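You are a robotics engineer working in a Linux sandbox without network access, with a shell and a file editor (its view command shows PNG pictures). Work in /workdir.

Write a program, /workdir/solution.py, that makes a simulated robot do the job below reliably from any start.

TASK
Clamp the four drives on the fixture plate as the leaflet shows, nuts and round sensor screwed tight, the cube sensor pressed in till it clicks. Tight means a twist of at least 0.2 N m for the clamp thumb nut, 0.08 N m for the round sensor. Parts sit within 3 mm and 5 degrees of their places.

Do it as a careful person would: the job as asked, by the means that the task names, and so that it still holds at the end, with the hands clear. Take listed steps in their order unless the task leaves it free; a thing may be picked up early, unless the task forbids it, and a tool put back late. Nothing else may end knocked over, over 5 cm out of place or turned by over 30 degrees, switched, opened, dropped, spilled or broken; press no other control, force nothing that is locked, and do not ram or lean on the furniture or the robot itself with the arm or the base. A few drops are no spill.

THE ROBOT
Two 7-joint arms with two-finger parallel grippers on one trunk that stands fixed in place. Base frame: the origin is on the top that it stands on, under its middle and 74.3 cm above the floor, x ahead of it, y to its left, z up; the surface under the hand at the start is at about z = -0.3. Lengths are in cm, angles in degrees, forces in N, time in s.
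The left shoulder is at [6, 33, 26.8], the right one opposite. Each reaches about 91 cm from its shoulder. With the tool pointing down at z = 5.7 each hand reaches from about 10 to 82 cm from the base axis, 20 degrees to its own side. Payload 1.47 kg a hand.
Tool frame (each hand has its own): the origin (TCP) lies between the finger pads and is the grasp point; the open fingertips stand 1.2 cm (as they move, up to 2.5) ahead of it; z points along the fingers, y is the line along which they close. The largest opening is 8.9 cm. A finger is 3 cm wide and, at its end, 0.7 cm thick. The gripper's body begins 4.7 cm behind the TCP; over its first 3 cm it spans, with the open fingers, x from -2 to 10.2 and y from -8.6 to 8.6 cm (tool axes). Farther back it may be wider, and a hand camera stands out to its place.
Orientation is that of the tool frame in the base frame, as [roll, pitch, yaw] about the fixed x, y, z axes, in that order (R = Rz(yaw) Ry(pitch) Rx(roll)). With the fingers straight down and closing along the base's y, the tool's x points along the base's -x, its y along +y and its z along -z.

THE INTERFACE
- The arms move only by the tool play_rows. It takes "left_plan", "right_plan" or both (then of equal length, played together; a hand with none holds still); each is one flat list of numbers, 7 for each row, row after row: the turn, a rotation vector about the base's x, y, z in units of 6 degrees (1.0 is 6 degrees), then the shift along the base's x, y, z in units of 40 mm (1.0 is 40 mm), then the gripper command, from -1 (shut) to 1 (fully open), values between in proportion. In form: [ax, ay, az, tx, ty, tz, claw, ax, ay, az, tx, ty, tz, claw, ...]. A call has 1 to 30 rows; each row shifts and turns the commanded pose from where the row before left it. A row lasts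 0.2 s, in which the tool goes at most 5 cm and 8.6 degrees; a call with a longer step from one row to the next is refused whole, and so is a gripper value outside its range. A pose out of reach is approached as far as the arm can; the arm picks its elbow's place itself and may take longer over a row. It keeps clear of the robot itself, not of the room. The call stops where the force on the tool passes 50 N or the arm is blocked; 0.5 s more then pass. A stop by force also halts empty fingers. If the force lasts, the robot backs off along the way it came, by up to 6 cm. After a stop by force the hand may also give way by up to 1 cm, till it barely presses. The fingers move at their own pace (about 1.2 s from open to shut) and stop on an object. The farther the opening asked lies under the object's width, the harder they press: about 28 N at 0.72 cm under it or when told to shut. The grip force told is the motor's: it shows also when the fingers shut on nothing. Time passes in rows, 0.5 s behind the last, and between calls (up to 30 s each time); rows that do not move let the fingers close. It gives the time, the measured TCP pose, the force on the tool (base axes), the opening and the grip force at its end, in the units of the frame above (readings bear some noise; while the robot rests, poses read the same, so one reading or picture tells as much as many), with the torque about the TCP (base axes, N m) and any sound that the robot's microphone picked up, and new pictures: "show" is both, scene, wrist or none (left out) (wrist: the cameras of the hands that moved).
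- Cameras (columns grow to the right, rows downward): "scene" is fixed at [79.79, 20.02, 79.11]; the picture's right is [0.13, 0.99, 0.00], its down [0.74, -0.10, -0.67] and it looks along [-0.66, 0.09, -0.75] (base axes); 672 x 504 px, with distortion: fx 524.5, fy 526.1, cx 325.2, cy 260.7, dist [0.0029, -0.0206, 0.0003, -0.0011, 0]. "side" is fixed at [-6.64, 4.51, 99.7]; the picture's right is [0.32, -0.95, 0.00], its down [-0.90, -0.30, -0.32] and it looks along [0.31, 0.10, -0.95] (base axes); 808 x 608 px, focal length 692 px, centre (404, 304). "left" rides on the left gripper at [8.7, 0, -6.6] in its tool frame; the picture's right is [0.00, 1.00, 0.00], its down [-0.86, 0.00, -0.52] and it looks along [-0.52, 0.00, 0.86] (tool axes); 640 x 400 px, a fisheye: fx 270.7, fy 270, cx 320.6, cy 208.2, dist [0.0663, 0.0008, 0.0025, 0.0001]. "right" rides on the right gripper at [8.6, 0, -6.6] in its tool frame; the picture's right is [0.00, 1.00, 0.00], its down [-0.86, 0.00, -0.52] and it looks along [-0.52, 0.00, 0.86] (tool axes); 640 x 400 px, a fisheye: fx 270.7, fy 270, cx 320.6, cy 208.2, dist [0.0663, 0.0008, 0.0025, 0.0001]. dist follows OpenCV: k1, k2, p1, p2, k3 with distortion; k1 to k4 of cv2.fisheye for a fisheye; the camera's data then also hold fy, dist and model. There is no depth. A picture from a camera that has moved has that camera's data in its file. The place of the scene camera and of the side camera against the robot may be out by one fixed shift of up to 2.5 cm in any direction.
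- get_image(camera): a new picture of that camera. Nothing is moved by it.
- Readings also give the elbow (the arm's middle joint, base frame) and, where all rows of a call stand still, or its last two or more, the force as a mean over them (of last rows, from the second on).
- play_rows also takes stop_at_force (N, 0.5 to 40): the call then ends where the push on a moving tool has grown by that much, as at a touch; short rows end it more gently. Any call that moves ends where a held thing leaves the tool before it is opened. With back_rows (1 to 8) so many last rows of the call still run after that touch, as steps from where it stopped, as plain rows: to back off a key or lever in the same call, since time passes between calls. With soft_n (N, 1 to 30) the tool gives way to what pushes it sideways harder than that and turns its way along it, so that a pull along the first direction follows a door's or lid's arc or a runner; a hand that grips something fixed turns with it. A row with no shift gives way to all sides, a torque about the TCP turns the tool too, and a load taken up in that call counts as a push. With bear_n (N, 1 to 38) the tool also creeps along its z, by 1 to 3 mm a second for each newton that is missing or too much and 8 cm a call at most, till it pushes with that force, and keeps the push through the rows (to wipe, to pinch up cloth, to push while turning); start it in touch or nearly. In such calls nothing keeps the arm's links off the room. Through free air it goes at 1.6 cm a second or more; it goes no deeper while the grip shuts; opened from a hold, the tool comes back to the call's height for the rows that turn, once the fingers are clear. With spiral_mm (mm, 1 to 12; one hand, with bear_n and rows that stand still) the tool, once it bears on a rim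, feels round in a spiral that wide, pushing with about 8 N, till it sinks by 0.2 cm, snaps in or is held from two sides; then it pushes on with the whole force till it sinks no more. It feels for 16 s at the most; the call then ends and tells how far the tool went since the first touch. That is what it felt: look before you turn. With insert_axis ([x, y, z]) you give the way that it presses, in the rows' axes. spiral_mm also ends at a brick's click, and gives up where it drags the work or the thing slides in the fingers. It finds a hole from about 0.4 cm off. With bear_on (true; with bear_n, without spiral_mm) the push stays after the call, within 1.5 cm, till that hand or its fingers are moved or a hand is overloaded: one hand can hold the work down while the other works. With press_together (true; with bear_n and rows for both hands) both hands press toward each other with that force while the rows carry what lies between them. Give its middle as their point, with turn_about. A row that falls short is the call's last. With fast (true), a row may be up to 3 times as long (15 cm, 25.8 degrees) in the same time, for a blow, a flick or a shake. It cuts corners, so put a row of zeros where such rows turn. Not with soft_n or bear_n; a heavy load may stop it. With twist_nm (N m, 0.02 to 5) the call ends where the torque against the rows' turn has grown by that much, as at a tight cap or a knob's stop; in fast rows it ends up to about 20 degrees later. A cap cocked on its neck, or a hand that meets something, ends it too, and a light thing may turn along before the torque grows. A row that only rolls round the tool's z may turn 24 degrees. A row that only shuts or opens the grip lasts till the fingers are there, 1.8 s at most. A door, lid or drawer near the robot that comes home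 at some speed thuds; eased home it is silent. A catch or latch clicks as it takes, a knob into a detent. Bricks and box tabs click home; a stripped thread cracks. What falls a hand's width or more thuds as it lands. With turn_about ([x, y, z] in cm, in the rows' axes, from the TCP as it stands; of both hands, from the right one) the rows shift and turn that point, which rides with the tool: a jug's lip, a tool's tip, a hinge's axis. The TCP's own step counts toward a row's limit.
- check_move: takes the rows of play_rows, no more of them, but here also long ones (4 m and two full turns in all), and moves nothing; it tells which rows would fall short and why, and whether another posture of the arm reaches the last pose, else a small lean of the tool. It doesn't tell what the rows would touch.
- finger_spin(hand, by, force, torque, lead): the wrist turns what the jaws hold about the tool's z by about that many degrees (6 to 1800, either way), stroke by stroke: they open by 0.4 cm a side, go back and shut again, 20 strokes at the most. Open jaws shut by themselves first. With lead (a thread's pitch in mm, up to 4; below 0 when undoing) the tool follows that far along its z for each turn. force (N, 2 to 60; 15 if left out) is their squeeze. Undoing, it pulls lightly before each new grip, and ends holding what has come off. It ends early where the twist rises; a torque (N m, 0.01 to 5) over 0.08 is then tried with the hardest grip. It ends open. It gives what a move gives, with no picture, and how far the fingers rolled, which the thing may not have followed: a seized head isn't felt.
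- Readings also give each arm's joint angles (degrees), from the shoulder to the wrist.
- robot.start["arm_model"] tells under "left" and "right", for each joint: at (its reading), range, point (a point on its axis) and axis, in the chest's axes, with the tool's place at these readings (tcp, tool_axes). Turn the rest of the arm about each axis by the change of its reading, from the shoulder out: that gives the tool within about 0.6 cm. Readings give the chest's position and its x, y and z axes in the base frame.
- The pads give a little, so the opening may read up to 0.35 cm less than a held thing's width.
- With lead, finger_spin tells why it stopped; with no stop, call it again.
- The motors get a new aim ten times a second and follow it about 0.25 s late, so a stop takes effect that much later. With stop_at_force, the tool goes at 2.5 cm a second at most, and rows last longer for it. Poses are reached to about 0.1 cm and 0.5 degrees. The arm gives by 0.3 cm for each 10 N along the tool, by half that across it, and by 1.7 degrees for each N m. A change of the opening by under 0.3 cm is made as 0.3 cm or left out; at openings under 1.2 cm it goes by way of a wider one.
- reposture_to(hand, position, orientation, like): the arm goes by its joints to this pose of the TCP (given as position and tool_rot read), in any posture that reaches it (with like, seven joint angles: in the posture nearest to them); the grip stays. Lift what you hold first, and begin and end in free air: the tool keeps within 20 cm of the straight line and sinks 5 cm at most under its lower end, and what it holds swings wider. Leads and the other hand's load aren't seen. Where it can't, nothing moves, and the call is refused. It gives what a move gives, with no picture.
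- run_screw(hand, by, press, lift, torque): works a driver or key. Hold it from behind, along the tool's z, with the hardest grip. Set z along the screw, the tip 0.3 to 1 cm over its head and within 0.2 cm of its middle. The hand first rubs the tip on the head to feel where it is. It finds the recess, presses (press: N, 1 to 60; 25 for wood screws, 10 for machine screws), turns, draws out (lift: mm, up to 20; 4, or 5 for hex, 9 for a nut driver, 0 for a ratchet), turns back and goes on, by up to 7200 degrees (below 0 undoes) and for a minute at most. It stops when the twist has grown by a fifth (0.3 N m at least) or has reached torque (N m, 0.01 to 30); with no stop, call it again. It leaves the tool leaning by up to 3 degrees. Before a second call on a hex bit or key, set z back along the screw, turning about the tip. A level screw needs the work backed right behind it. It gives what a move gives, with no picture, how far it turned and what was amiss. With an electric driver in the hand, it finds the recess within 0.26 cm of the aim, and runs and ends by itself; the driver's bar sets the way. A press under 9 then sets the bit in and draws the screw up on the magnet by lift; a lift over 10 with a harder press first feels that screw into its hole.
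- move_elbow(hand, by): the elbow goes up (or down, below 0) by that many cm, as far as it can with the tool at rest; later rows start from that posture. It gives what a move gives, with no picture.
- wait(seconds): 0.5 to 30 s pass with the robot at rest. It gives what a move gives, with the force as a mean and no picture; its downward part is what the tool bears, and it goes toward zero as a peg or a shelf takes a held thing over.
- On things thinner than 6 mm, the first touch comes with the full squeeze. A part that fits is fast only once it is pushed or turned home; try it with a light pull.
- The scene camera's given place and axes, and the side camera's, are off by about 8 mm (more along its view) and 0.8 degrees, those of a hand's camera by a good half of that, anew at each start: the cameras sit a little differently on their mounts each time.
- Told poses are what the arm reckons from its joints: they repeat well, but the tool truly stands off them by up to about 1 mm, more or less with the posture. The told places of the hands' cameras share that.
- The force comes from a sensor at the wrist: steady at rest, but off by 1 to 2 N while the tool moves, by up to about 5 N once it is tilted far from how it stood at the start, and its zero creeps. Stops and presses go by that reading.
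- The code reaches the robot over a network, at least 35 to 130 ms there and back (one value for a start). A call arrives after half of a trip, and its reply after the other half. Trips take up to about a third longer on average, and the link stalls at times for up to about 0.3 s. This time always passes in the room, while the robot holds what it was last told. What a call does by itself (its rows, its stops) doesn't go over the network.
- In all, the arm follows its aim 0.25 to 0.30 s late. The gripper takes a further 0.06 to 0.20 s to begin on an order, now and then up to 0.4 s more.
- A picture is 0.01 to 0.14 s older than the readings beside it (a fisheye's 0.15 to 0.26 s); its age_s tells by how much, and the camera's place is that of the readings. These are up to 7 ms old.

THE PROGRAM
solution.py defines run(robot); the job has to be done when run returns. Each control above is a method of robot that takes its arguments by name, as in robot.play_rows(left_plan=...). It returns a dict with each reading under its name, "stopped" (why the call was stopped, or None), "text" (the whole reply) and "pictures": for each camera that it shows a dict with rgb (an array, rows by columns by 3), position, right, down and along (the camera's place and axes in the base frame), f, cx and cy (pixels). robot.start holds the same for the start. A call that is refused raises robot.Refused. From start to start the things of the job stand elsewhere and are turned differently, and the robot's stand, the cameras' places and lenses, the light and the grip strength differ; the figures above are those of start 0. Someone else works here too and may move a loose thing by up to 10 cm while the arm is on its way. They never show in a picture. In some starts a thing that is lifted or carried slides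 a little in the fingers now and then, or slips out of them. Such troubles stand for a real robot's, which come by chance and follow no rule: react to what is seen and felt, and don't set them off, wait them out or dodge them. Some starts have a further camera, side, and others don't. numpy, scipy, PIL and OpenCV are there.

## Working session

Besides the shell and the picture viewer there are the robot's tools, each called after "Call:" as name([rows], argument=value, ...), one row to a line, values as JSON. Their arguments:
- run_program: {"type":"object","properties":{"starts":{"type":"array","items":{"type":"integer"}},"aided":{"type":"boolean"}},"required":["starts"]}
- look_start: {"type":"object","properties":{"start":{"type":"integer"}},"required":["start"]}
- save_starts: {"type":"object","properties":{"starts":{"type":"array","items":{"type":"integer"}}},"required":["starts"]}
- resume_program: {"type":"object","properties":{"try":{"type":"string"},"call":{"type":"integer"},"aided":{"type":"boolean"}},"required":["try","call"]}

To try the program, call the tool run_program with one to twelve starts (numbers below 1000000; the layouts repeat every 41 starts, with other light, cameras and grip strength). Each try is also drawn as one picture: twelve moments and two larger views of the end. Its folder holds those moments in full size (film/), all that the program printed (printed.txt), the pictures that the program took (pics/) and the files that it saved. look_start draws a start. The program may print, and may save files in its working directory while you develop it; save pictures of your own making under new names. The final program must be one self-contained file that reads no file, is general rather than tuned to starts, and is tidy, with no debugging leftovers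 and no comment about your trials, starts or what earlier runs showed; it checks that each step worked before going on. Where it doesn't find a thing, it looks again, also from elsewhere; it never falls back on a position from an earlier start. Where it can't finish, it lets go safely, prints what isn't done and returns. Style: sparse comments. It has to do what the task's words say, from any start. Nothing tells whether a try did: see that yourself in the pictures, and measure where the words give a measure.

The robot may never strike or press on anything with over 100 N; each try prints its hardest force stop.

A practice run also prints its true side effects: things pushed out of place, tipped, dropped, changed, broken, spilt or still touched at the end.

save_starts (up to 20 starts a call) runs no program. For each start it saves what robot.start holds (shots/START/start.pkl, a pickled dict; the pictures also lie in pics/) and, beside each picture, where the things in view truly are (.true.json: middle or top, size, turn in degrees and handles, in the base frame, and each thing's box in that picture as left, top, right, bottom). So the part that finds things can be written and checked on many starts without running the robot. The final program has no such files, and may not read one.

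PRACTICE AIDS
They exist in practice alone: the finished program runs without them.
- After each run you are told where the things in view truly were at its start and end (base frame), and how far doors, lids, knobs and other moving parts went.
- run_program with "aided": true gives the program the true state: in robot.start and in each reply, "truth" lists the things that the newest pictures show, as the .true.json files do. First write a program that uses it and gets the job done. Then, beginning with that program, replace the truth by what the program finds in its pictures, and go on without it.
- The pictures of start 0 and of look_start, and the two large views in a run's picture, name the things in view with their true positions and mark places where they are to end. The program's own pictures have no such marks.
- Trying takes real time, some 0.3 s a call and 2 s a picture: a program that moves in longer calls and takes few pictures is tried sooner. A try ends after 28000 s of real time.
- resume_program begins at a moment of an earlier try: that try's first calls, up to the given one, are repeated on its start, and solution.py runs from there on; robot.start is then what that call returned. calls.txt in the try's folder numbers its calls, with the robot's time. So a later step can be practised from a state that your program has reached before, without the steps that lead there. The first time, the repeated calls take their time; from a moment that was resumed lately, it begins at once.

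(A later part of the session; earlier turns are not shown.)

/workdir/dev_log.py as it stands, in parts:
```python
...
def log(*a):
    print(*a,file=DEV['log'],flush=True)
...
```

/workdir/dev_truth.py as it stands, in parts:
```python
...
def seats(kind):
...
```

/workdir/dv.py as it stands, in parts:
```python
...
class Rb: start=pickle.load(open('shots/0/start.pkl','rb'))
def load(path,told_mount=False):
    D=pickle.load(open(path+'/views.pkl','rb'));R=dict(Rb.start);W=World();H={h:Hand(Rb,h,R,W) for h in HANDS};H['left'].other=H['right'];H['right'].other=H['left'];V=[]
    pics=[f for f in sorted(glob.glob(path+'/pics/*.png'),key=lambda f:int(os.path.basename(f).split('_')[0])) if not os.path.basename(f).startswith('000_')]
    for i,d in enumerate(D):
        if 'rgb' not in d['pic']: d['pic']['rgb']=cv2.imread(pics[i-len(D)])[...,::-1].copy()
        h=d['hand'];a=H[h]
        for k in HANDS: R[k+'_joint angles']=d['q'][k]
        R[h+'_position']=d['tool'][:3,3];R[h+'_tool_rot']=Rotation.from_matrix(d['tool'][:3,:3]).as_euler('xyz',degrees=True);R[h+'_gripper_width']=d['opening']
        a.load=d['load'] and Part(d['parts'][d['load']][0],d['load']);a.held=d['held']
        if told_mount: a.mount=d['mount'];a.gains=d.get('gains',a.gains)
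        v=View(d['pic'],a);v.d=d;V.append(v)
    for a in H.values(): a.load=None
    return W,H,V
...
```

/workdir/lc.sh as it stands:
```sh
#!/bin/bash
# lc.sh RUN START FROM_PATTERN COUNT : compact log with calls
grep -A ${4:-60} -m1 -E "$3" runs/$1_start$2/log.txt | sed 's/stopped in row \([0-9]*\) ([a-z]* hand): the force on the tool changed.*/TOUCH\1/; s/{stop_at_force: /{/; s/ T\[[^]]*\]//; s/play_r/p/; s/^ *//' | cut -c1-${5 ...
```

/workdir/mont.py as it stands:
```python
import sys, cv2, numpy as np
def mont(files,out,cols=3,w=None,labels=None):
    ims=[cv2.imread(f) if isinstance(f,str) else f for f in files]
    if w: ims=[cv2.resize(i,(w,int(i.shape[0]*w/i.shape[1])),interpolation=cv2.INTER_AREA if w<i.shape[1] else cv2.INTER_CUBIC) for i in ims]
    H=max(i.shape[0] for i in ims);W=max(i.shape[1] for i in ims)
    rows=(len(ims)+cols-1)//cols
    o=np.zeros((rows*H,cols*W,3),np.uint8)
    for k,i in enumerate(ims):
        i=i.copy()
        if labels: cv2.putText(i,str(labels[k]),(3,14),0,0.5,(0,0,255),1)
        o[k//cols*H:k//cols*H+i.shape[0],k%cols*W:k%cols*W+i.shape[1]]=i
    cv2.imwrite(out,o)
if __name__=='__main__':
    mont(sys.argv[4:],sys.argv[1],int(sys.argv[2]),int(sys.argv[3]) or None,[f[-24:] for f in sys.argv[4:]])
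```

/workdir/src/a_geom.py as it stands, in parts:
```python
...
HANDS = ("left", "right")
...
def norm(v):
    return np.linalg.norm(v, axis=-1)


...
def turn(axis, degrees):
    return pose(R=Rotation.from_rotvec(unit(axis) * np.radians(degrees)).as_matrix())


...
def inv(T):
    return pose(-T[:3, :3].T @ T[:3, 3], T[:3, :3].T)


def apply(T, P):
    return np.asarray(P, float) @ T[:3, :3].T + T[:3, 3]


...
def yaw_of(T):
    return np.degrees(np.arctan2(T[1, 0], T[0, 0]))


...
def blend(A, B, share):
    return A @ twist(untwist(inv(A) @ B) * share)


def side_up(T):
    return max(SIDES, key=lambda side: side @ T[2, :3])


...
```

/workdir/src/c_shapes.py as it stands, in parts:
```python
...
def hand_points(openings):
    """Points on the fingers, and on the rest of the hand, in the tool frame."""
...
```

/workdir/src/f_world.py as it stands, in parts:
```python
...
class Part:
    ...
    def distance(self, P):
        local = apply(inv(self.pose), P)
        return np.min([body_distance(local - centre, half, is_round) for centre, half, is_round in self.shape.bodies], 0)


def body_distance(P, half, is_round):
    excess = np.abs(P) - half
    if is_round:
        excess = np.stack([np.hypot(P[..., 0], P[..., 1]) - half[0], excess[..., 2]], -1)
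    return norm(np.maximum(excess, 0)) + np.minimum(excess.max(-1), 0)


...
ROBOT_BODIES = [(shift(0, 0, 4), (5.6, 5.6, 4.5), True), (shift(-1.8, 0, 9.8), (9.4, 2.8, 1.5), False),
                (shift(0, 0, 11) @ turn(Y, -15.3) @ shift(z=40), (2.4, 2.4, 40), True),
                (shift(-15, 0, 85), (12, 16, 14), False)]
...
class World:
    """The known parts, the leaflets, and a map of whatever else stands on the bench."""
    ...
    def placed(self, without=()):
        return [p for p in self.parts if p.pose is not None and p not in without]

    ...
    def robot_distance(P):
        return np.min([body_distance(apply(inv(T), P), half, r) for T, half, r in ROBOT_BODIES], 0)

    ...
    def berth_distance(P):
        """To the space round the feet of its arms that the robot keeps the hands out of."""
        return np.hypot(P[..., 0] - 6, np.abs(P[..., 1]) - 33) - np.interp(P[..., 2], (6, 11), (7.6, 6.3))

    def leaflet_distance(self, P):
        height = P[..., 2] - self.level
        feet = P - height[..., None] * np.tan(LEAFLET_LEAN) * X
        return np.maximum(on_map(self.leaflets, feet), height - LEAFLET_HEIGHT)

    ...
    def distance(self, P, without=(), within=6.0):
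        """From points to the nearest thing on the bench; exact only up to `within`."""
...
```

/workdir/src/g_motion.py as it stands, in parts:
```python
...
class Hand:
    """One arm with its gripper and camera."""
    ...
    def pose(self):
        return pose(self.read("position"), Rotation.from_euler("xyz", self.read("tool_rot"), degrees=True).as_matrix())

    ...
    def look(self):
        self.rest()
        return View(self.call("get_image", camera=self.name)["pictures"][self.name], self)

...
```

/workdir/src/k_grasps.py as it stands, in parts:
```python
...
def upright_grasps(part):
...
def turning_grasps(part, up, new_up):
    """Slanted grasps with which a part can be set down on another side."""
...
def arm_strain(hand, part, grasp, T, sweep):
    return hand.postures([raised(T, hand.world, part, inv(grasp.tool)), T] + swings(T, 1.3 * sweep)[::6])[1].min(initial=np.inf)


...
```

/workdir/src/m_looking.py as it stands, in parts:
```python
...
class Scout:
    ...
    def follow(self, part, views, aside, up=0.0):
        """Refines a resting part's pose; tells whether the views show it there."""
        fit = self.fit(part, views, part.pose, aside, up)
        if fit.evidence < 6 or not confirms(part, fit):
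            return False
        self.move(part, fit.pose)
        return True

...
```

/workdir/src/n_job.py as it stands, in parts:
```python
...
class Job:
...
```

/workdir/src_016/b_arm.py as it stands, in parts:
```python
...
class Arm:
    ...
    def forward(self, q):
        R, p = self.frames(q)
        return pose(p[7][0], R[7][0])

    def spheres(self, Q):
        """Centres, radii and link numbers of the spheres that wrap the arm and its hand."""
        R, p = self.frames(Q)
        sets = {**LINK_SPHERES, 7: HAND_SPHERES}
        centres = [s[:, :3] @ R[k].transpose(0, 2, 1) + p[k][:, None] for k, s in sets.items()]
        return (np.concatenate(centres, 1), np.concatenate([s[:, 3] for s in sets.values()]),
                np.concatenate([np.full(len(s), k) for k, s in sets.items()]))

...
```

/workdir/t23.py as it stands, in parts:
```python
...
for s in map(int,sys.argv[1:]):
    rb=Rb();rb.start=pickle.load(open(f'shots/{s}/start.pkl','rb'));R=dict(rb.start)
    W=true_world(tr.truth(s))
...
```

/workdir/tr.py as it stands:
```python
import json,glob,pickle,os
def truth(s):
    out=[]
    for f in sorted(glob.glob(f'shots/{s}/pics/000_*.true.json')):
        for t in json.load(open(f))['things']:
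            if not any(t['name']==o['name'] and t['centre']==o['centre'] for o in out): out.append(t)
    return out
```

View /workdir/runs/022_start3/film.png

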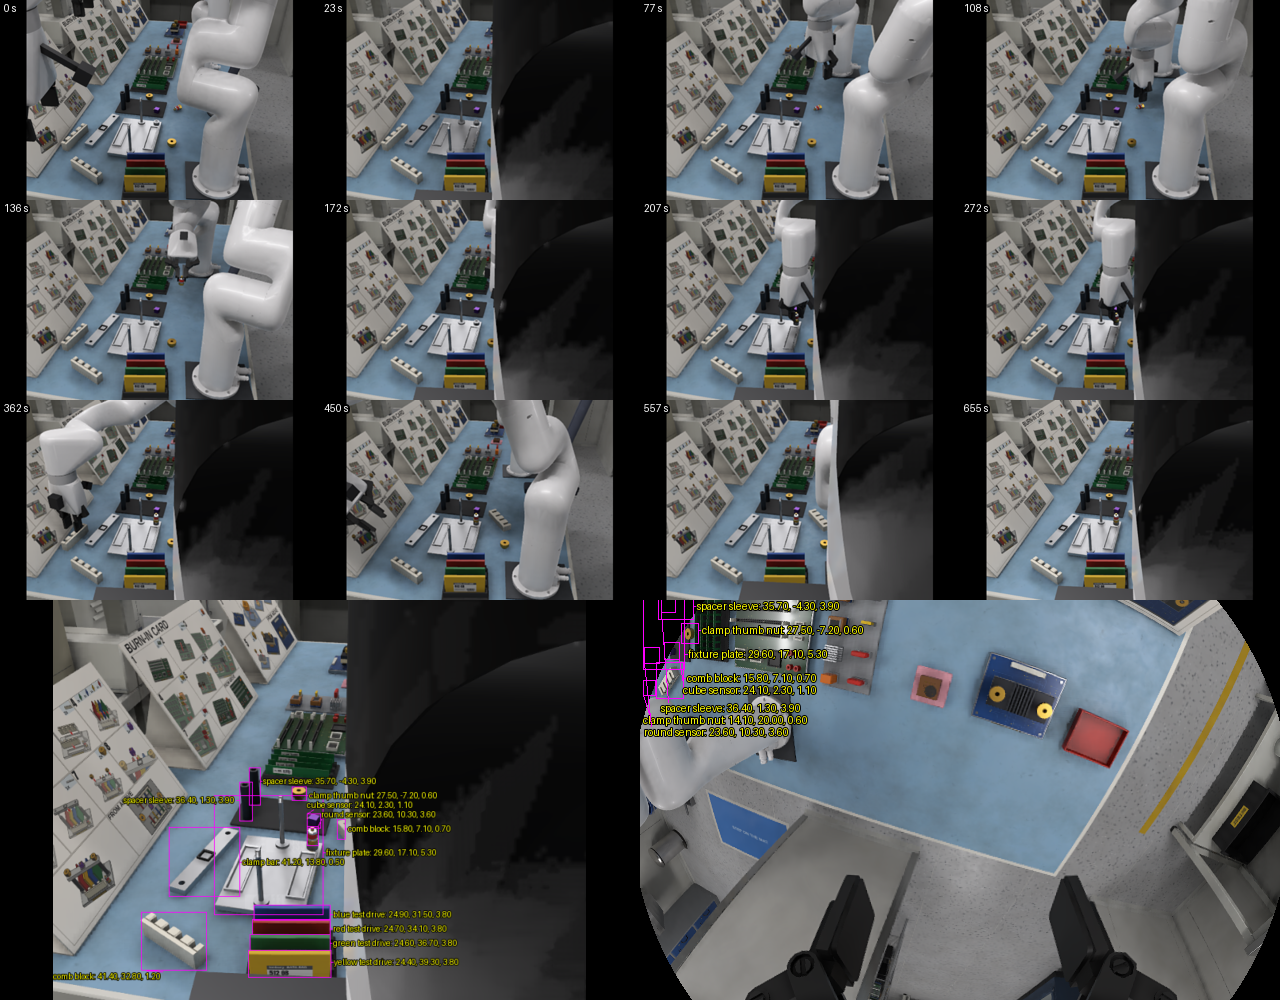

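```bash
cd /workdir && ./lc.sh 022 4 "STEP round" 52 | cut -c1-170; grep PLAN runs/022_start4/log.txt | cut -c1-140
```

```text
STEP round sensor call 37 t 47.9
PLAN round sensor sweep 45 ('left', 'cost 0.0', 'open 2.76', 'bench', array([49.2 , 21.95,  0.72])) 1s
#38 77.2 l repost  p[48.96,19.51,16.59] r[179.9,-2.1,83.6] F[0.0,0.0,-0.1] w8.88/0.1 q[62,1,-43,127,-2,53,103] d19 
#39 78.9 l repost  p[49.01,19.5,16.59] r[179.8,-2.3,83.8] F[0.5,0.0,-0.5] w8.88/0.0 q[100,7,-82,127,5,53,98] d2 
#40 80.5 l p1  p[48.99,19.48,16.57] r[179.9,-2.3,83.7] F[0.2,0.1,-0.2] w2.71/0.2  
fit v11 round sensor 1 0.25 e0.74 p0.96 s0.71 n42 moved [ 0.04 -0.03 -0.02] off[-0.05 -0.09 -0.  ] yaw7.3 tilt92.0/93
#43 86.5 l p20 {5.0} p[49.01,19.3,6.58] r[179.9,-2.3,83.3] F[0.2,0.2,0.1] w2.71/0.0  
fit v12 round sensor 1 0.25 e0.72 p0.97 s0.70 n65 moved [ 0.02 -0.06 -0.04] off[-0.03 -0.14 -0.04] yaw7.2 tilt93.8/93
fit v12 round sensor 2 0.08 e0.71 p0.97 s0.69 n106 moved [-0.    0.04  0.03] off[-0.04 -0.11 -0.01] yaw7.1 tilt94.4/93
#46 90.6 l p9 {5.0} p[49.02,19.31,2.59] r[179.7,-4.2,83.4] F[-0.1,0.1,0.2] w2.71/0.4  TOUCH9
#47 91.9 l p1  p[49.02,19.3,2.61] r[179.7,-4.2,83.4] F[-0.2,0.0,0.5] w1.76/28.4  
#48 93.6 l p5 {38} p[49.02,19.24,5.04] r[-180.0,-4.5,83.4] F[0.0,-0.1,-0.6] w1.76/28.1  
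#49 95.8 l p8  p[48.98,19.28,16.5] r[-179.9,-4.6,83.3] F[0.1,0.1,-0.6] w1.76/27.6  
#50 96.9 l repost  p[49.19,20.33,16.52] r[180.0,0.3,90.0] F[-0.1,0.1,-0.5] w1.76/27.5 q[102,11,-88,127,14,54,95] d1 
load v13 close e0.53 n71 wide e0.53  by [ 0.01  0.03 -0.  ] 0.1 off[ 0.01 -0.12  0.02] yaw-4.0 tilt90.1/89
#53 104.3 l p27 {5.0} p[49.2,20.41,3.3] r[180.0,0.2,90.0] F[-0.1,0.1,-0.4] w1.76/27.9  
load v14 close e0.52 n71 wide e0.53  by [ 0.02 -0.01 -0.  ] 0.0 off[ 0.04 -0.05 -0.  ] yaw-3.9 tilt90.1/89
offer [49.18 20.33  2.52]
#56 106.5 l p1 {8} p[49.22,20.37,3.3] r[180.0,0.2,90.0] F[0.0,0.1,-0.4] w1.76/28.2  
#57 108.0 l p5 {4} p[49.24,20.43,2.69] r[180.0,0.2,90.0] F[-0.4,0.0,0.4] w1.76/27.7  TOUCH5
offered [0.06 0.1  0.17]
#58 109.3 l p1  p[49.17,20.34,2.71] r[180.0,0.2,90.0] F[-0.1,0.0,0.0] w2.76/0.2  
#59 111.5 l p8 {8} p[49.23,20.34,6.73] r[180.0,0.2,90.0] F[0.0,0.1,-0.3] w2.76/0.0  
fit v15 fixture plate 1 0.15 e0.49 p0.81 s0.40 n139 moved [-0.24 -0.17  0.  ] off[-0.28 -0.24 -0.07] yaw-0.8 tilt0.0/0
fit v15 round sensor 1 0.1 e0.74 p0.97 s0.72 n64 moved [-0.1  -0.1  -0.06] off[-0.04  0.01  0.03] yaw6.8 tilt94.9/93
#62 115.0 l p7  p[49.2,20.37,16.41] r[180.0,0.3,90.0] F[-0.3,-0.1,-0.2] w2.76/0.0  
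PLAN round sensor sweep 45 ('left', 'cost 0.0', 'open 2.76', 'bench', array([49.2 , 21.95,  0.72])) 1s
#63 116.9 l repost  p[49.17,20.22,16.61] r[179.9,-4.9,90.2] F[0.1,0.1,-0.1] w2.76/0.0 q[89,5,-72,126,0,54,108] d2 
#64 117.8 l p1  p[49.16,20.22,16.6] r[179.9,-4.9,90.2] F[0.1,0.1,-0.1] w2.76/0.0  
fit v16 round sensor 1 0.25 e0.73 p0.95 s0.70 n41 moved [-0.01  0.   -0.03] off[-0.05  0.01 -0.01] yaw6.7 tilt93.9/93
#67 124.0 l p21 {5.0} p[49.14,20.08,6.47] r[180.0,-3.9,89.8] F[0.1,0.0,-0.1] w2.76/0.1  
fit v17 round sensor 1 0.25 e0.71 p0.98 s0.70 n65 moved [ 0.02 -0.06 -0.01] off[-0.03 -0.05 -0.02] yaw6.9 tilt94.0/93
fit v17 round sensor 2 0.08 e0.71 p0.96 s0.69 n106 moved [-0.01  0.03  0.05] off[-0.04 -0.02  0.03] yaw6.8 tilt94.0/93
#70 127.6 l p8 {5.0} p[49.19,20.31,2.57] r[180.0,-3.9,89.7] F[0.0,0.0,-0.1] w2.76/0.1  
#71 129.0 l p1  p[49.19,20.31,2.58] r[180.0,-3.9,89.7] F[0.0,0.1,0.3] w1.76/28.2  
#72 130.7 l p5 {38} p[49.17,20.3,5.06] r[180.0,-3.9,89.7] F[-0.1,0.0,-0.7] w1.76/28.0  
#73 133.0 l p8  p[49.2,20.33,16.48] r[180.0,-3.9,89.7] F[0.0,-0.1,-0.6] w1.76/28.5  
#74 134.2 l repost  p[49.2,20.43,16.45] r[-180.0,-0.3,90.1] F[0.0,0.1,-0.6] w1.76/27.7 q[101,11,-87,127,14,54,96] d1 
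load v18 close e0.52 n70 wide e0.52  by [0.02 0.01 0.  ] 0.2 off[0.01 0.02 0.1 ] yaw-1.0 tilt90.6/90
#77 141.6 l p27 {5.0} p[49.2,20.44,3.2] r[179.8,0.1,90.1] F[0.0,-0.1,-0.3] w1.76/28.3  
load v19 close e0.50 n70 wide e0.50  by [-0.04 -0.01 -0.  ] 0.2 off[-0.01 -0.03  0.05] yaw-2.0 tilt90.1/89
offer [49.2  20.48  2.46]
#80 143.7 l p1 {8} p[49.2,20.44,3.19] r[-179.8,0.3,90.1] F[0.0,0.0,-0.3] w1.76/27.6  
#81 145.2 l p5 {4} p[49.23,20.44,2.69] r[-179.8,0.3,90.1] F[0.1,0.0,0.2] w1.76/28.0  TOUCH4
offered [ 0.03 -0.04  0.23]
#82 146.2 l p1  p[49.23,20.44,2.68] r[-179.8,0.3,90.1] F[-0.1,0.0,-0.1] w2.76/0.1  
#83 148.7 l p9 {8} p[49.17,20.47,6.65] r[-179.9,0.4,90.1] F[0.0,0.1,-0.2] w2.76/0.0  
fit v20 fixture plate 1 0.15 e0.49 p0.79 s0.39 n136 moved [-0.03 -0.03  0.  ] off[-0.32 -0.27 -0.07] yaw-0.8 tilt0.0/0
fit v20 round sensor 1 0.1 e0.75 p0.97 s0.72 n64 moved [-0.02 -0.03 -0.14] off[ 0.   -0.07  0.01] yaw7.1 tilt95.3/93
#86 152.2 l p7  p[49.21,20.5,16.29] r[179.9,0.4,90.0] F[-0.2,0.0,-0.2] w2.76/0.1  
PLAN round sensor sweep 45 ('left', 'cost 0.0', 'open 2.76', 'bench', array([49.2 , 21.95,  0.72])) 1s
#87 154.3 l repost  p[49.26,20.2,16.62] r[180.0,-5.3,89.6] F[0.0,0.0,-0.2] w2.76/0.1 q[82,4,-64,125,-2,54,108] d4 
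#88 155.2 l p1  p[49.26,20.2,16.6] r[180.0,-5.3,89.6] F[0.0,0.1,-0.3] w2.76/0.1  
PLAN round sensor sweep 45 ('left', 'cost 0.0', 'open 2.76', 'bench', array([49.2 , 21.95,  0.72])) 1s
PLAN round sensor sweep 45 ('left', 'cost 0.0', 'open 2.76', 'bench', array([49.2 , 21.95,  0.72])) 1s
PLAN round sensor sweep 45 ('left', 'cost 0.0', 'open 2.76', 'bench', array([49.2 , 21.95,  0.72])) 1s
PLAN round sensor sweep 45 ('left', 'cost 0.0', 'open 2.76', 'bench', array([49.2 , 21.95,  0.72])) 1s
PLAN round sensor sweep 45 ('left', 'cost 0.0', 'open 2.76', 'bench', array([49.2 , 21.95,  0.72])) 1s
PLAN round sensor sweep 45 ('left', 'cost 0.0', 'open 2.76', 'bench', array([49.2 , 21.95,  0.72])) 1s
PLAN round sensor sweep 45 ('left', 'cost 0.0', 'open 2.76', 'bench', array([49.2 , 21.95,  0.72])) 1s
PLAN round sensor sweep 45 ('left', 'cost 0.0', 'open 2.76', 'bench', array([49.2 , 21.95,  0.72])) 1s
PLAN round sensor sweep 45 ('left', 'cost 0.0', 'open 2.76', 'bench', array([49.2 , 21.95,  0.72])) 1s
PLAN round sensor sweep 45 ('left', 'cost 0.0', 'open 2.76', 'bench', array([49.2 , 21.95,  0.72])) 1s
PLAN round sensor sweep 45 ('left', 'cost 0.0', 'open 2.76', 'bench', array([49.2 , 21.95,  0.72])) 1s
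PLAN round sensor sweep 45 ('left', 'cost 0.0', 'open 2.76', 'bench', array([49.2 , 21.95,  0.72])) 1s
PLAN round sensor sweep 45 ('left', 'cost 0.0', 'open 2.76', 'bench', array([49.2 , 21.95,  0.72])) 1s
PLAN round sensor sweep 45 ('left', 'cost 0.0', 'open 2.76', 'bench', array([49.2 , 21.95,  0.72])) 1s
```

```bash
cd /workdir && cat > t31.py <<'E'
from dv import *
ims=[]
for s in (0,1,5,10):
    p=pickle.load(open(f'shots/{s}/start.pkl','rb'))['pictures']['scene']
    xs,ys=np.meshgrid(np.arange(-200,20,.5),np.arange(-100,100,.5),indexing='ij');P=np.dstack([xs,ys,np.full(xs.shape,-74.3)])-p['position']
    L=P@np.c_[p['right'],p['down'],p['along']];uv=L[...,:2]/L[...,2:]*p['f']+[p['cx'],p['cy']]
    im=cv2.remap(p['rgb'][...,::-1].copy(),np.float32(uv),None,1)
    for x in range(-200,20,25): cv2.putText(im,str(x),(0,(x+200)*2+4),0,.4,(0,0,255))
    ims.append(im)
mont(ims,'v/a.png',4)
E
python3 t31.py
```

```text
(no output)
```

View /workdir/v/a.png

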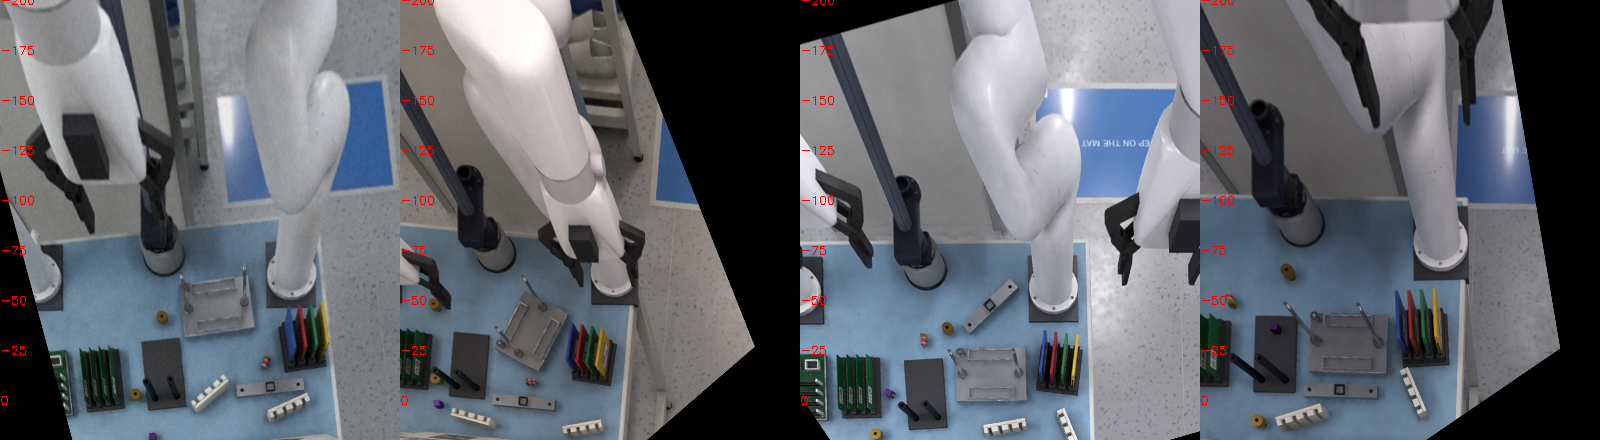

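```bash
cd /workdir && cat >> dv.py <<'E'
def state(run,s,tag):
    st=[x for x in pickle.load(open(f'runs/{run}_start{s}/states.pkl','rb')) if x['tag']==tag][0]
    J=Job(Rb);W=J.world;W.level=st['level'];W.leaflets,W.bench,W.clutter,W.bare=st['maps']
    W.parts+=[Part(k,n) for k,n,_,_ in st['parts'][len(W.parts):]]
    for p,(k,n,T,l) in zip(W.parts,st['parts']): p.pose,p.last_seen=T,l
    for a,x in zip(J.steps,st['steps']): a.done,a.fastened=x
    return J,W,next(a for a in J.steps if a.part.name==tag)
def tight(W,p,T,g):
    r=[]
    for i,Pt in enumerate(hand_points((g.width,g.opening))):
        Pt=apply(T,Pt);m=(.12,.45)[i]
        r+=[(W.leaflet_distance(Pt).min()-m,i,'wall'),(W.distance(Pt,W.parts).min()-m+1e-4,i,'clutter'),(W.robot_distance(Pt).min()-.2-m,i,'robot'),(W.berth_distance(Pt).min()-m,i,'berth'),(Pt[:,2].min()-W.level-(0,.7)[i],i,'table')]
        r+=[(q.distance(Pt).min()-m+1e-3,i,q.name) for q in W.placed([p])]
    return '%.2f %d %s'%min(r)
E
cat > t32.py <<'E'
from dv import *
J,W,st=state('022',4,'round sensor');p=st.part
D=pickle.load(open('runs/022_start4/views.pkl','rb'))
for T in (p.pose,D[16]['parts'][p.name][1]):
    p.pose=T;print(side_up(T),p.centre,W.level)
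    for g in turning_grasps(p,side_up(T),Z): print(tight(W,p,T@g.tool,g),[arm_strain(h,p,g,T@g.tool,0) for h in J.hands])
J,W,st=state('022',14,'round sensor');p=st.part;g=next(upright_grasps(p))
for a in range(0,360,10):
    T=J.plate.pose@st.seats[0]@turn(Z,a)@g.tool;print(round(yaw_of(T)),tight(W,p,T,g),end=' | ')
E
OMP_NUM_THREADS=1 python3 t32.py; ./lc.sh 022 6 "STEP round" 400 | grep -B7 -A3 -m1 "TROUBLE" | cut -c1-250;  ./lc.sh 022 6 "STEP first thumb" 14 330
```

```text
[0. 1. 0.] [49.008 19.544  0.821] -0.09404635199649342
-0.26 1 first comb [np.float64(16.979499623381496), np.float64(17.488058357049358)]
-0.08 1 first comb [np.float64(16.981829824286656), np.float64(17.196582075030122)]
-0.11 1 first comb [np.float64(20.696298777799953), np.float64(21.314270760180406)]
-0.88 1 clamp bar [np.float64(20.73173057003256), np.float64(24.31320732829289)]
[0. 1. 0.] [49.16  20.406  0.827] -0.09404635199649342
-1.41 1 first comb [np.float64(17.000740297224443), np.float64(17.3461029184849)]
-0.79 1 first comb [np.float64(16.937909504547818), np.float64(17.11377182905213)]
-1.33 1 first comb [np.float64(20.671945247384702), np.float64(22.909227737494703)]
-1.35 1 first comb [np.float64(20.706513751420264), np.float64(23.106643415617576)]
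-8 -0.65 1 fixture plate | 2 -0.79 1 fixture plate | 12 -1.10 1 berth | 22 -1.49 1 berth | 32 -1.45 1 berth | 42 -1.37 1 berth | 52 -1.52 1 berth | 62 -1.31 1 berth | 72 -0.70 1 berth | 82 0.18 1 berth | 92 -1.00 1 berth | 102 -2.79 1 berth | 112 -4.46 1 berth | 122 -5.16 1 berth | 132 -5.09 1 berth | 142 -4.98 1 berth | 152 -3.53 1 berth | 162 -1.73 1 berth | 172 -0.65 1 fixture plate | -178 -0.79 1 fixture plate | -168 -1.10 1 berth | -158 -1.49 1 berth | -148 -1.45 1 berth | -138 -1.37 1 berth | -128 -1.52 1 berth | -118 -1.31 1 berth | -108 -0.70 1 berth | -98 0.18 1 berth | -88 0.15 1 berth | -78 -0.43 1 berth | -68 -0.68 1 berth | -58 -0.56 1 berth | -48 -0.49 1 berth | -38 -0.68 1 berth | -28 -0.57 1 berth | -18 -0.64 1 fixture plate | #102 186.0 l repost  p[15.47,15.58,17.33] r[-179.7,0.0,89.6] F[0.1,-0.1,0.1] w3.04/0.1 q[-163,74,-142,166,36,85,115] d1 
#103 187.4 l p1  p[15.46,15.57,17.32] r[-179.8,-0.1,89.5] F[0.0,0.0,0.0] w2.75/0.1  
fit v25 round sensor 1 0.25 e0.44 p0.75 s0.33 n37 moved [ 0.09  0.04 -0.  ] off[0.02 0.13 0.34] yaw-62.5 tilt0.0/0
#106 193.8 l p20 {5.0} p[15.42,15.61,7.51] r[-180.0,-0.1,96.5] F[0.0,-0.3,0.2] w2.75/0.1  
fit v26 round sensor 1 0.25 e0.60 p0.92 s0.55 n60 moved [-0.02  0.05 -0.  ] off[0.   0.17 0.34] yaw-60.6 tilt0.0/0
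fit v26 round sensor 2 0.08 e0.54 p0.88 s0.47 n97 moved [ 0.   -0.01 -0.  ] off[0.01 0.17 0.34] yaw-60.1 tilt0.0/0
#109 197.3 l p9 {5.0} p[15.45,15.6,5.65] r[-179.9,-0.1,97.6] F[0.1,0.0,0.1] w2.75/0.1  left hand out of reach, approached as far as the arm can: row 6 (row 6: the arm would meet the robot's body; short by 0.4 c
TROUBLE the left arm does not reach [16. 16.  4.]
#110 199.3 l p7  p[15.44,15.62,16.43] r[-179.9,0.0,97.6] F[0.2,-0.1,0.1] w2.75/0.1  
LOCATE round sensor
#111 202.3 l repost  p[-9.13,37.96,21.13] r[-122.0,-35.0,-92.1] F[0.1,-1.1,-0.3] w2.75/0.1 q[-72,46,-95,133,12,116,89] d1 
STEP first thumb nut call 678 t 1292.1
PLAN first thumb nut sweep 30 ('left', 'cost 0.0', 'open 3.86', 'seat', array([33.02, 47.01, 10.2 ])) 1s
#679 1294.8 l repost  p[20.86,37.3,27.14] r[122.3,58.6,-25.7] F[0.3,-0.8,1.9] w4.16/0.0 q[64,-44,-84,130,2,122,20] d2 
#680 1298.3 l repost  p[22.68,23.5,16.86] r[179.9,0.0,82.4] F[0.2,-0.8,0.4] w4.16/0.1 q[146,93,-133,165,49,103,60] d1 
#681 1299.7 l p1  p[22.68,23.51,16.85] r[179.9,0.0,82.4] F[0.0,-0.8,0.4] w3.84/0.0  
fit v146 first thumb nut 1 0.25 e0.64 p0.92 s0.59 n36 moved [-0.04 -0.03  0.  ] off[-0.05 -0.07  0.06] yaw63.9 tilt0.0/0
#684 1306.1 l p20 {5.0} p[22.7,23.6,7.48] r[180.0,-0.1,80.9] F[0.0,-0.9,0.5] w3.84/0.1  left hand out of reach, approached as far as the arm can: row 20 (row 20: the arm would meet the robot's body; short by 0.5 cm and 0.0 degrees)
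TROUBLE the left arm does not reach [23. 24.  7.]
#685 1308.0 l p6  p[22.66,23.57,16.54] r[179.9,-0.1,80.9] F[0.0,-1.1,0.3] w3.84/0.1  
LOCATE first thumb nut
#686 1309.9 l repost  p[14.71,6.12,19.29] r[179.9,9.8,45.8] F[0.5,-0.7,0.9] w3.84/0.0 q[165,85,-127,151,63,108,57] d1 
#687 1312.9 l repost  p[51.02,52.47,25.47] r[174.3,0.3,71.0] F[0.1,-0.8,0.8] w3.84/0.1 q[47,0,-72,114,5,63,44] d12 
#688 1315.3 l repost  p[29.75,23.52,19.56] r[-179.9,-6.2,0.0] F[0.1,-0.6,0.7] w3.84/0.1 q[30,-50,-5,163,-8,62,29] d1 
#689 1316.9 l p1  p[29.76,23.51,19.55] r[-179.9,-6.1,0.0] F[0.3,-0.8,0.6] w8.83/0.2  
#692 1320.0 l repost  p[22.65,16.41,19.51] r[-180.0,-5.9,-90.3] F[0.2,-0.7,0.4] w8.9/0.3 q[80,-64,-34,163,-28,73,-21] d3 
```

```bash
cd /workdir && cat > t33.py <<'E'
from dv import *
import re
R=dict(Rb.start);W=World();H={h[0]:Hand(Rb,h,R,W) for h in HANDS};H['l'].other=H['r'];H['r'].other=H['l']
def feat(h,q,w):
    arm=H[h].arm;C,r,link=arm.spheres(q);C=C[0];o=link>=2
    d=[(body_distance(apply(inv(T),C),half,rd)-r)[o] for T,half,rd in ROBOT_BODIES]
    mast=np.min(d[:4],0);foot=np.min(d[4:],0)
    own=(norm(C[link>=4][:,None]-C[link<=1])-r[link>=4][:,None]-r[link<=1]).min(1)
    P=apply(arm.forward(q),np.concatenate(hand_points((round(min(w,8.9),1),))))
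    return mast.min(),link[o][mast.argmin()],foot.min(),link[o][foot.argmin()],own.min(),link[link>=4][own.argmin()],W.berth_distance(P).min(),np.min([body_distance(apply(inv(T),P),half,rd) for T,half,rd in ROBOT_BODIES[:3]])
ok=[]
for f in sys.argv[1:]:
    q={};T={}
    for l in open(f+'/log.txt'):
        m=re.match(r'   #(\d+) \S+ (\w) (\w+) .*?p(\[.*?\]) r(\[.*?\]).* w(\S+)/(\S+) (q\[.*?\])?',l)
        if not m: continue
        n,h=int(m[1]),m[2];Tn=pose(eval(m[4]),Rotation.from_euler('xyz',eval(m[5]),degrees=True).as_matrix())
        if m[8]: q[h]=np.array(eval(m[8][1:]),float)
        elif h in q:
            for s in np.linspace(.1,1,10): q[h]=H[h].arm.follow(q[h],blend(T[h],Tn,s))[0][0]
        T[h]=Tn
        if h not in q: continue
        x=feat(h,q[h],float(m[6]))
        if 'out of reach' in l: print(f[5:],n,h,m[4],q[h].round().astype(int),'mast %.1f/%d foot %.1f/%d own %.1f/%d berth %.1f hm %.1f'%x,re.search(r'row \d+: (.*?);',l)[1][-28:])
        elif min(x[0],x[2],x[4],x[6],x[7])<2.6: ok.append((x,f[5:],n,m[4],q[h].round()))
for k in (0,2,4,6,7):
    print(k,[(round(float(o[0][k]),1),int(o[0][min(k+1,7)]),o[1][4:],o[2]) for o in sorted(ok,key=lambda o:o[0][k])[:40:6]])
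E
OMP_NUM_THREADS=1 python3 t33.py runs/01[5-9]_* runs/02*_start*
```

```text
016_start6 647 l [17.86,27.68,4.54] [106 -32 -53 174 132 -39 122] mast 18.0/7 foot 1.6/7 own 2.8/5 berth 0.8 hm 18.1  would meet the robot's bodyTraceback (most recent call last):
  File "/workdir/t33.py", line 14, in <module>
    for l in open(f+'/log.txt'):
             ~~~~^^^^^^^^^^^^^^
FileNotFoundError: [Errno 2] No such file or directory: 'runs/017_start14/log.txt'
```

```bash
cd /workdir && OMP_NUM_THREADS=1 python3 t33.py runs/01[56]_* runs/02*_start*; grep -n -i -E "check_move|body" exp_flip.py | head -20; ls runs/018_start14
```

```text
016_start6 647 l [17.86,27.68,4.54] [106 -32 -53 174 132 -39 122] mast 18.0/7 foot 1.6/7 own 2.8/5 berth 0.8 hm 18.1  would meet the robot's body
022_start6 109 l [15.45,15.6,5.65] [-160   61 -117  177   62   62  120] mast 9.5/7 foot 4.3/7 own 4.9/5 berth 3.4 hm 10.1  would meet the robot's body
022_start6 684 l [22.7,23.6,7.48] [ 156   94 -109  175   71   95   61] mast 6.2/3 foot 5.9/7 own 5.7/4 berth 5.8 hm 20.2  would meet the robot's body
022_start6 706 l [22.65,23.57,8.53] [ 155   95 -112  175   68   97   90] mast 6.1/3 foot 5.9/7 own 5.9/4 berth 5.3 hm 19.2  would meet the robot's body
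022_start6 728 l [22.64,23.49,8.61] [ 157   91 -114  175   66   93 -118] mast 6.8/3 foot 5.9/7 own 5.9/4 berth 5.8 hm 16.2  would meet the robot's body
022_start6 751 l [22.69,23.52,8.62] [ 156   91 -114  175   66   93  -88] mast 6.6/3 foot 8.2/7 own 5.9/4 berth 7.6 hm 19.2  would meet the robot's body
022_start6 772 l [22.66,23.55,8.69] [ 157   92 -114  175   66   93  -57] mast 6.8/3 foot 6.9/7 own 5.9/4 berth 6.8 hm 18.7  would meet the robot's body
022_start6 793 l [22.67,23.58,8.6] [ 155   95 -112  175   68   97  121] mast 6.1/3 foot 2.9/7 own 5.9/4 berth 2.2 hm 18.6  would meet the robot's body
022_start6 814 l [22.65,23.57,8.67] [ 156   93 -113  175   67   95   31] mast 6.4/3 foot 5.5/7 own 5.9/4 berth 5.6 hm 20.4  would meet the robot's body
0 [(-0.6, 7, 'start3', 83), (0.1, 7, 'start0', 169), (0.2, 7, 'start0', 167), (0.3, 7, 'start0', 189), (0.4, 7, 'start0', 81), (0.4, 7, 'start0', 199), (0.5, 7, 'start0', 165)]
2 [(0.9, 7, 'start0', 516), (1.6, 7, 'start6', 640), (1.6, 7, 'start6', 754), (1.6, 7, 'start7', 67), (1.8, 7, 'start6', 794), (1.9, 7, 'start7', 59), (2.0, 7, 'start6', 667)]
4 [(1.5, 7, 'start6', 649), (2.1, 7, 'start6', 718), (2.2, 7, 'start0', 509), (2.3, 7, 'start6', 798), (2.4, 7, 'start0', 518), (2.5, 7, 'start6', 668), (2.5, 7, 'start6', 747)]
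6 [(-1.3, 20, 'start0', 346), (0.6, 22, 'start6', 640), (0.8, 29, 'start6', 764), (0.9, 11, 'start0', 517), (1.0, 21, 'start6', 725), (1.1, 13, 'start0', 811), (1.2, 21, 'start6', 724)]
7 [(0.7, 0, 'start0', 153), (0.8, 0, 'start0', 171), (0.9, 0, 'start0', 119), (0.9, 0, 'start0', 191), (0.9, 0, 'start0', 147), (1.0, 1, 'start0', 131), (1.1, 1, 'start0', 135)]
10:        try: r=robot.check_move(**{h.name+'_plan':rows});log('CHECK',label,[l for l in r['text'].split('\n') if not l.startswith(('time_s','chest','left_','right_'))])
calls.txt
film
film.png
log.txt
pics
printed.txt
solution.py
```

```bash
cd /workdir && cat runs/0[12]*/log.txt | grep -o ' q\[[^]]*\]' | tr -d 'q[] ' | awk -F, '$4>168{print $0}' | sort -t, -k4 -n | tail -12 | tr '\n' ' '; echo; sed -n 1,45p exp_flip.py | cut -c1-220; grep CHECK runs/018_start14/log.txt | cut -c1-250 | head -20
```

```text
-61,-29,-20,176,-18,33,2 -61,-29,-21,176,-18,33,2 -61,-30,-21,176,-18,33,2 -61,-30,-21,176,-19,33,2 -62,-29,-19,176,-17,33,1 -62,-29,-20,176,-17,33,1 -62,-30,-20,176,-18,33,2 -63,-29,-18,176,-16,33,0 -63,-30,-18,176,-17,33,1 -66,-29,-14,176,-12,32,-2 -70,-28,-8,176,-7,32,-6 -72,-28,-4,176,-4,32,71 
def run(robot):
  try:
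    job=Job(robot);W=true_world(robot.start['truth']);W.leaflets=job.world.leaflets+6;job.world=W;job.scout.world=W
    for h in job.hands: h.world=W
    L,R=job.hands
    def probe(h,T,label):
        a=h.aim;rows=[]
        for B in T:
            rows+=np.r_[Rotation.from_matrix(B[:3,:3]@a[:3,:3].T).as_rotvec(degrees=True)/6,(B-a)[:3,3]/4,np.clip(2*h.asked/FULL_OPENING-1,-1,1)].tolist();a=B
        try: r=robot.check_move(**{h.name+'_plan':rows});log('CHECK',label,[l for l in r['text'].split('\n') if not l.startswith(('time_s','chest','left_','right_'))])
        except robot.Refused as e: log('CHECK',label,'refused',e)
    # toward the mast with the right hand
    R.travel([flat(22,0,17,0)@DOWN]);R.grip(2.8)
    for z in (2,6):
      for yaw in (-135,-90,-45,0,45,90,135,175):
        probe(R,[flat(22,0,17,yaw)@DOWN,flat(22,0,z,yaw)@DOWN,flat(5,0,z,yaw)@DOWN],f'mast z{z} yaw{yaw}')
    L.travel([flat(18,21,17,0)@DOWN,flat(16,23,2,0)@DOWN]);L.grip(2.8)
    for z in (2,6):
      for yaw in (-175,-135,-90,-45,0,45,90,135):
        probe(L,[flat(20,19,17,yaw)@DOWN,flat(20,19,z,yaw)@DOWN,flat(10,29,z,yaw)@DOWN],f'base z{z} yaw{yaw}')
    P={p.name:p for p in W.parts};part=P['comb1'];part.lay(part.pose)
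    h,g,_=choose([L],part,upright_grasps(part),[(part.pose,0)])
    T=part.pose@g.tool;h.travel([raised(T,W,part,inv(g.tool)),T]);h.grip(g.opening);h.line(shift(z=4)@T);h.feel(T);h.grip(0)
    h.load,h.held,h.load_width=part,inv(g.tool),h.opening;o=part.pose;part.pose=None;job.lift(h)
    for yaw in (0,90,180,270,45):
        for x,y in ((16,22),(33,12)):
            T=flat(x,y,3,yaw+(x>20)*40)@DOWN;log('GO',x,y,yaw)
            try: h.travel([job.above(h,T),T])
            except NoWay: pass
  except BaseException: log(_tb.format_exc())
CHECK mast z2 yaw-135 ["right hand would fall short: row 3 (row 3: the arm would meet the robot's body; short by 3.5 cm and 0.0 degrees; no clear posture reaches the last pose from here)"]
CHECK mast z2 yaw-90 ["right hand would fall short: row 3 (row 3: the arm would meet the robot's body; short by 4.9 cm and 0.0 degrees; no clear posture reaches the last pose from here)"]
CHECK mast z2 yaw-45 ["right hand would fall short: row 3 (row 3: the arm would meet the robot's body; short by 3.5 cm and 0.0 degrees; no clear posture reaches the last pose from here)"]
CHECK mast z2 yaw0 ["right hand would fall short: row 3 (row 3: the arm would meet the robot's body; short by 8.4 cm and 0.0 degrees; no clear posture reaches the last pose from here)"]
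CHECK mast z2 yaw45 ["right hand would fall short: row 3 (row 3: the arm would meet the robot's body; short by 3.5 cm and 0.0 degrees; no clear posture reaches the last pose from here)"]
CHECK mast z2 yaw90 ["right hand would fall short: row 3 (row 3: the arm would meet the robot's body; short by 4.9 cm and 0.0 degrees; no clear posture reaches the last pose from here)"]
CHECK mast z2 yaw135 ['right hand would fall short: row 1, 2, 3 (row 1: joint 1, 7 at its end (1 is at the shoulder); short by 0.1 cm and 14.0 degrees; no clear posture reaches the last pose from here)']
CHECK mast z2 yaw175 ['right hand would fall short: row 1, 2, 3 (row 1: joint 1, 7 at its end (1 is at the shoulder); short by 0.1 cm and 54.0 degrees; no clear posture reaches the last pose from here)']
CHECK mast z6 yaw-135 ["right hand would fall short: row 3 (row 3: the arm would meet the robot's body; short by 3.1 cm and 0.0 degrees; no clear posture reaches the last pose from here)"]
CHECK mast z6 yaw-90 ["right hand would fall short: row 3 (row 3: the arm would meet the robot's body; short by 3.7 cm and 0.0 degrees; no clear posture reaches the last pose from here)"]
CHECK mast z6 yaw-45 ["right hand would fall short: row 3 (row 3: the arm would meet the robot's body; short by 3.1 cm and 0.0 degrees; no clear posture reaches the last pose from here)"]
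CHECK mast z6 yaw0 ["right hand would fall short: row 3 (row 3: the arm would meet the robot's body; short by 6.6 cm and 0.0 degrees; no clear posture reaches the last pose from here)"]
CHECK mast z6 yaw45 ["right hand would fall short: row 3 (row 3: the arm would meet the robot's body; short by 3.1 cm and 0.0 degrees; no clear posture reaches the last pose from here)"]
CHECK mast z6 yaw90 ["right hand would fall short: row 3 (row 3: the arm would meet the robot's body; short by 3.7 cm and 0.0 degrees; no clear posture reaches the last pose from here)"]
CHECK mast z6 yaw135 ['right hand would fall short: row 1, 2, 3 (row 1: joint 1, 7 at its end (1 is at the shoulder); short by 0.1 cm and 14.0 degrees; no clear posture reaches the last pose from here)']
CHECK mast z6 yaw175 ['right hand would fall short: row 1, 2, 3 (row 1: joint 1, 7 at its end (1 is at the shoulder); short by 0.1 cm and 54.0 degrees; no clear posture reaches the last pose from here)']
CHECK base z2 yaw-175 ["left hand would fall short: row 1, 2, 3 (row 1: the arm would meet the robot's body; short by 2.4 cm and 147.0 degrees; no clear posture reaches the last pose from here)"]
CHECK base z2 yaw-135 ["left hand would fall short: row 1, 2, 3 (row 1: the arm would meet the robot's body; short by 2.2 cm and 107.0 degrees; no clear posture reaches the last pose from here)"]
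CHECK base z2 yaw-90 ["left hand would fall short: row 3 (row 3: the arm would meet the robot's body; short by 9.6 cm and 0.0 degrees; no clear posture reaches the last pose from here)"]
CHECK base z2 yaw-45 ["left hand would fall short: row 3 (row 3: the arm would meet the robot's body; short by 12.2 cm and 0.0 degrees; no clear posture reaches the last pose from here)"]
```

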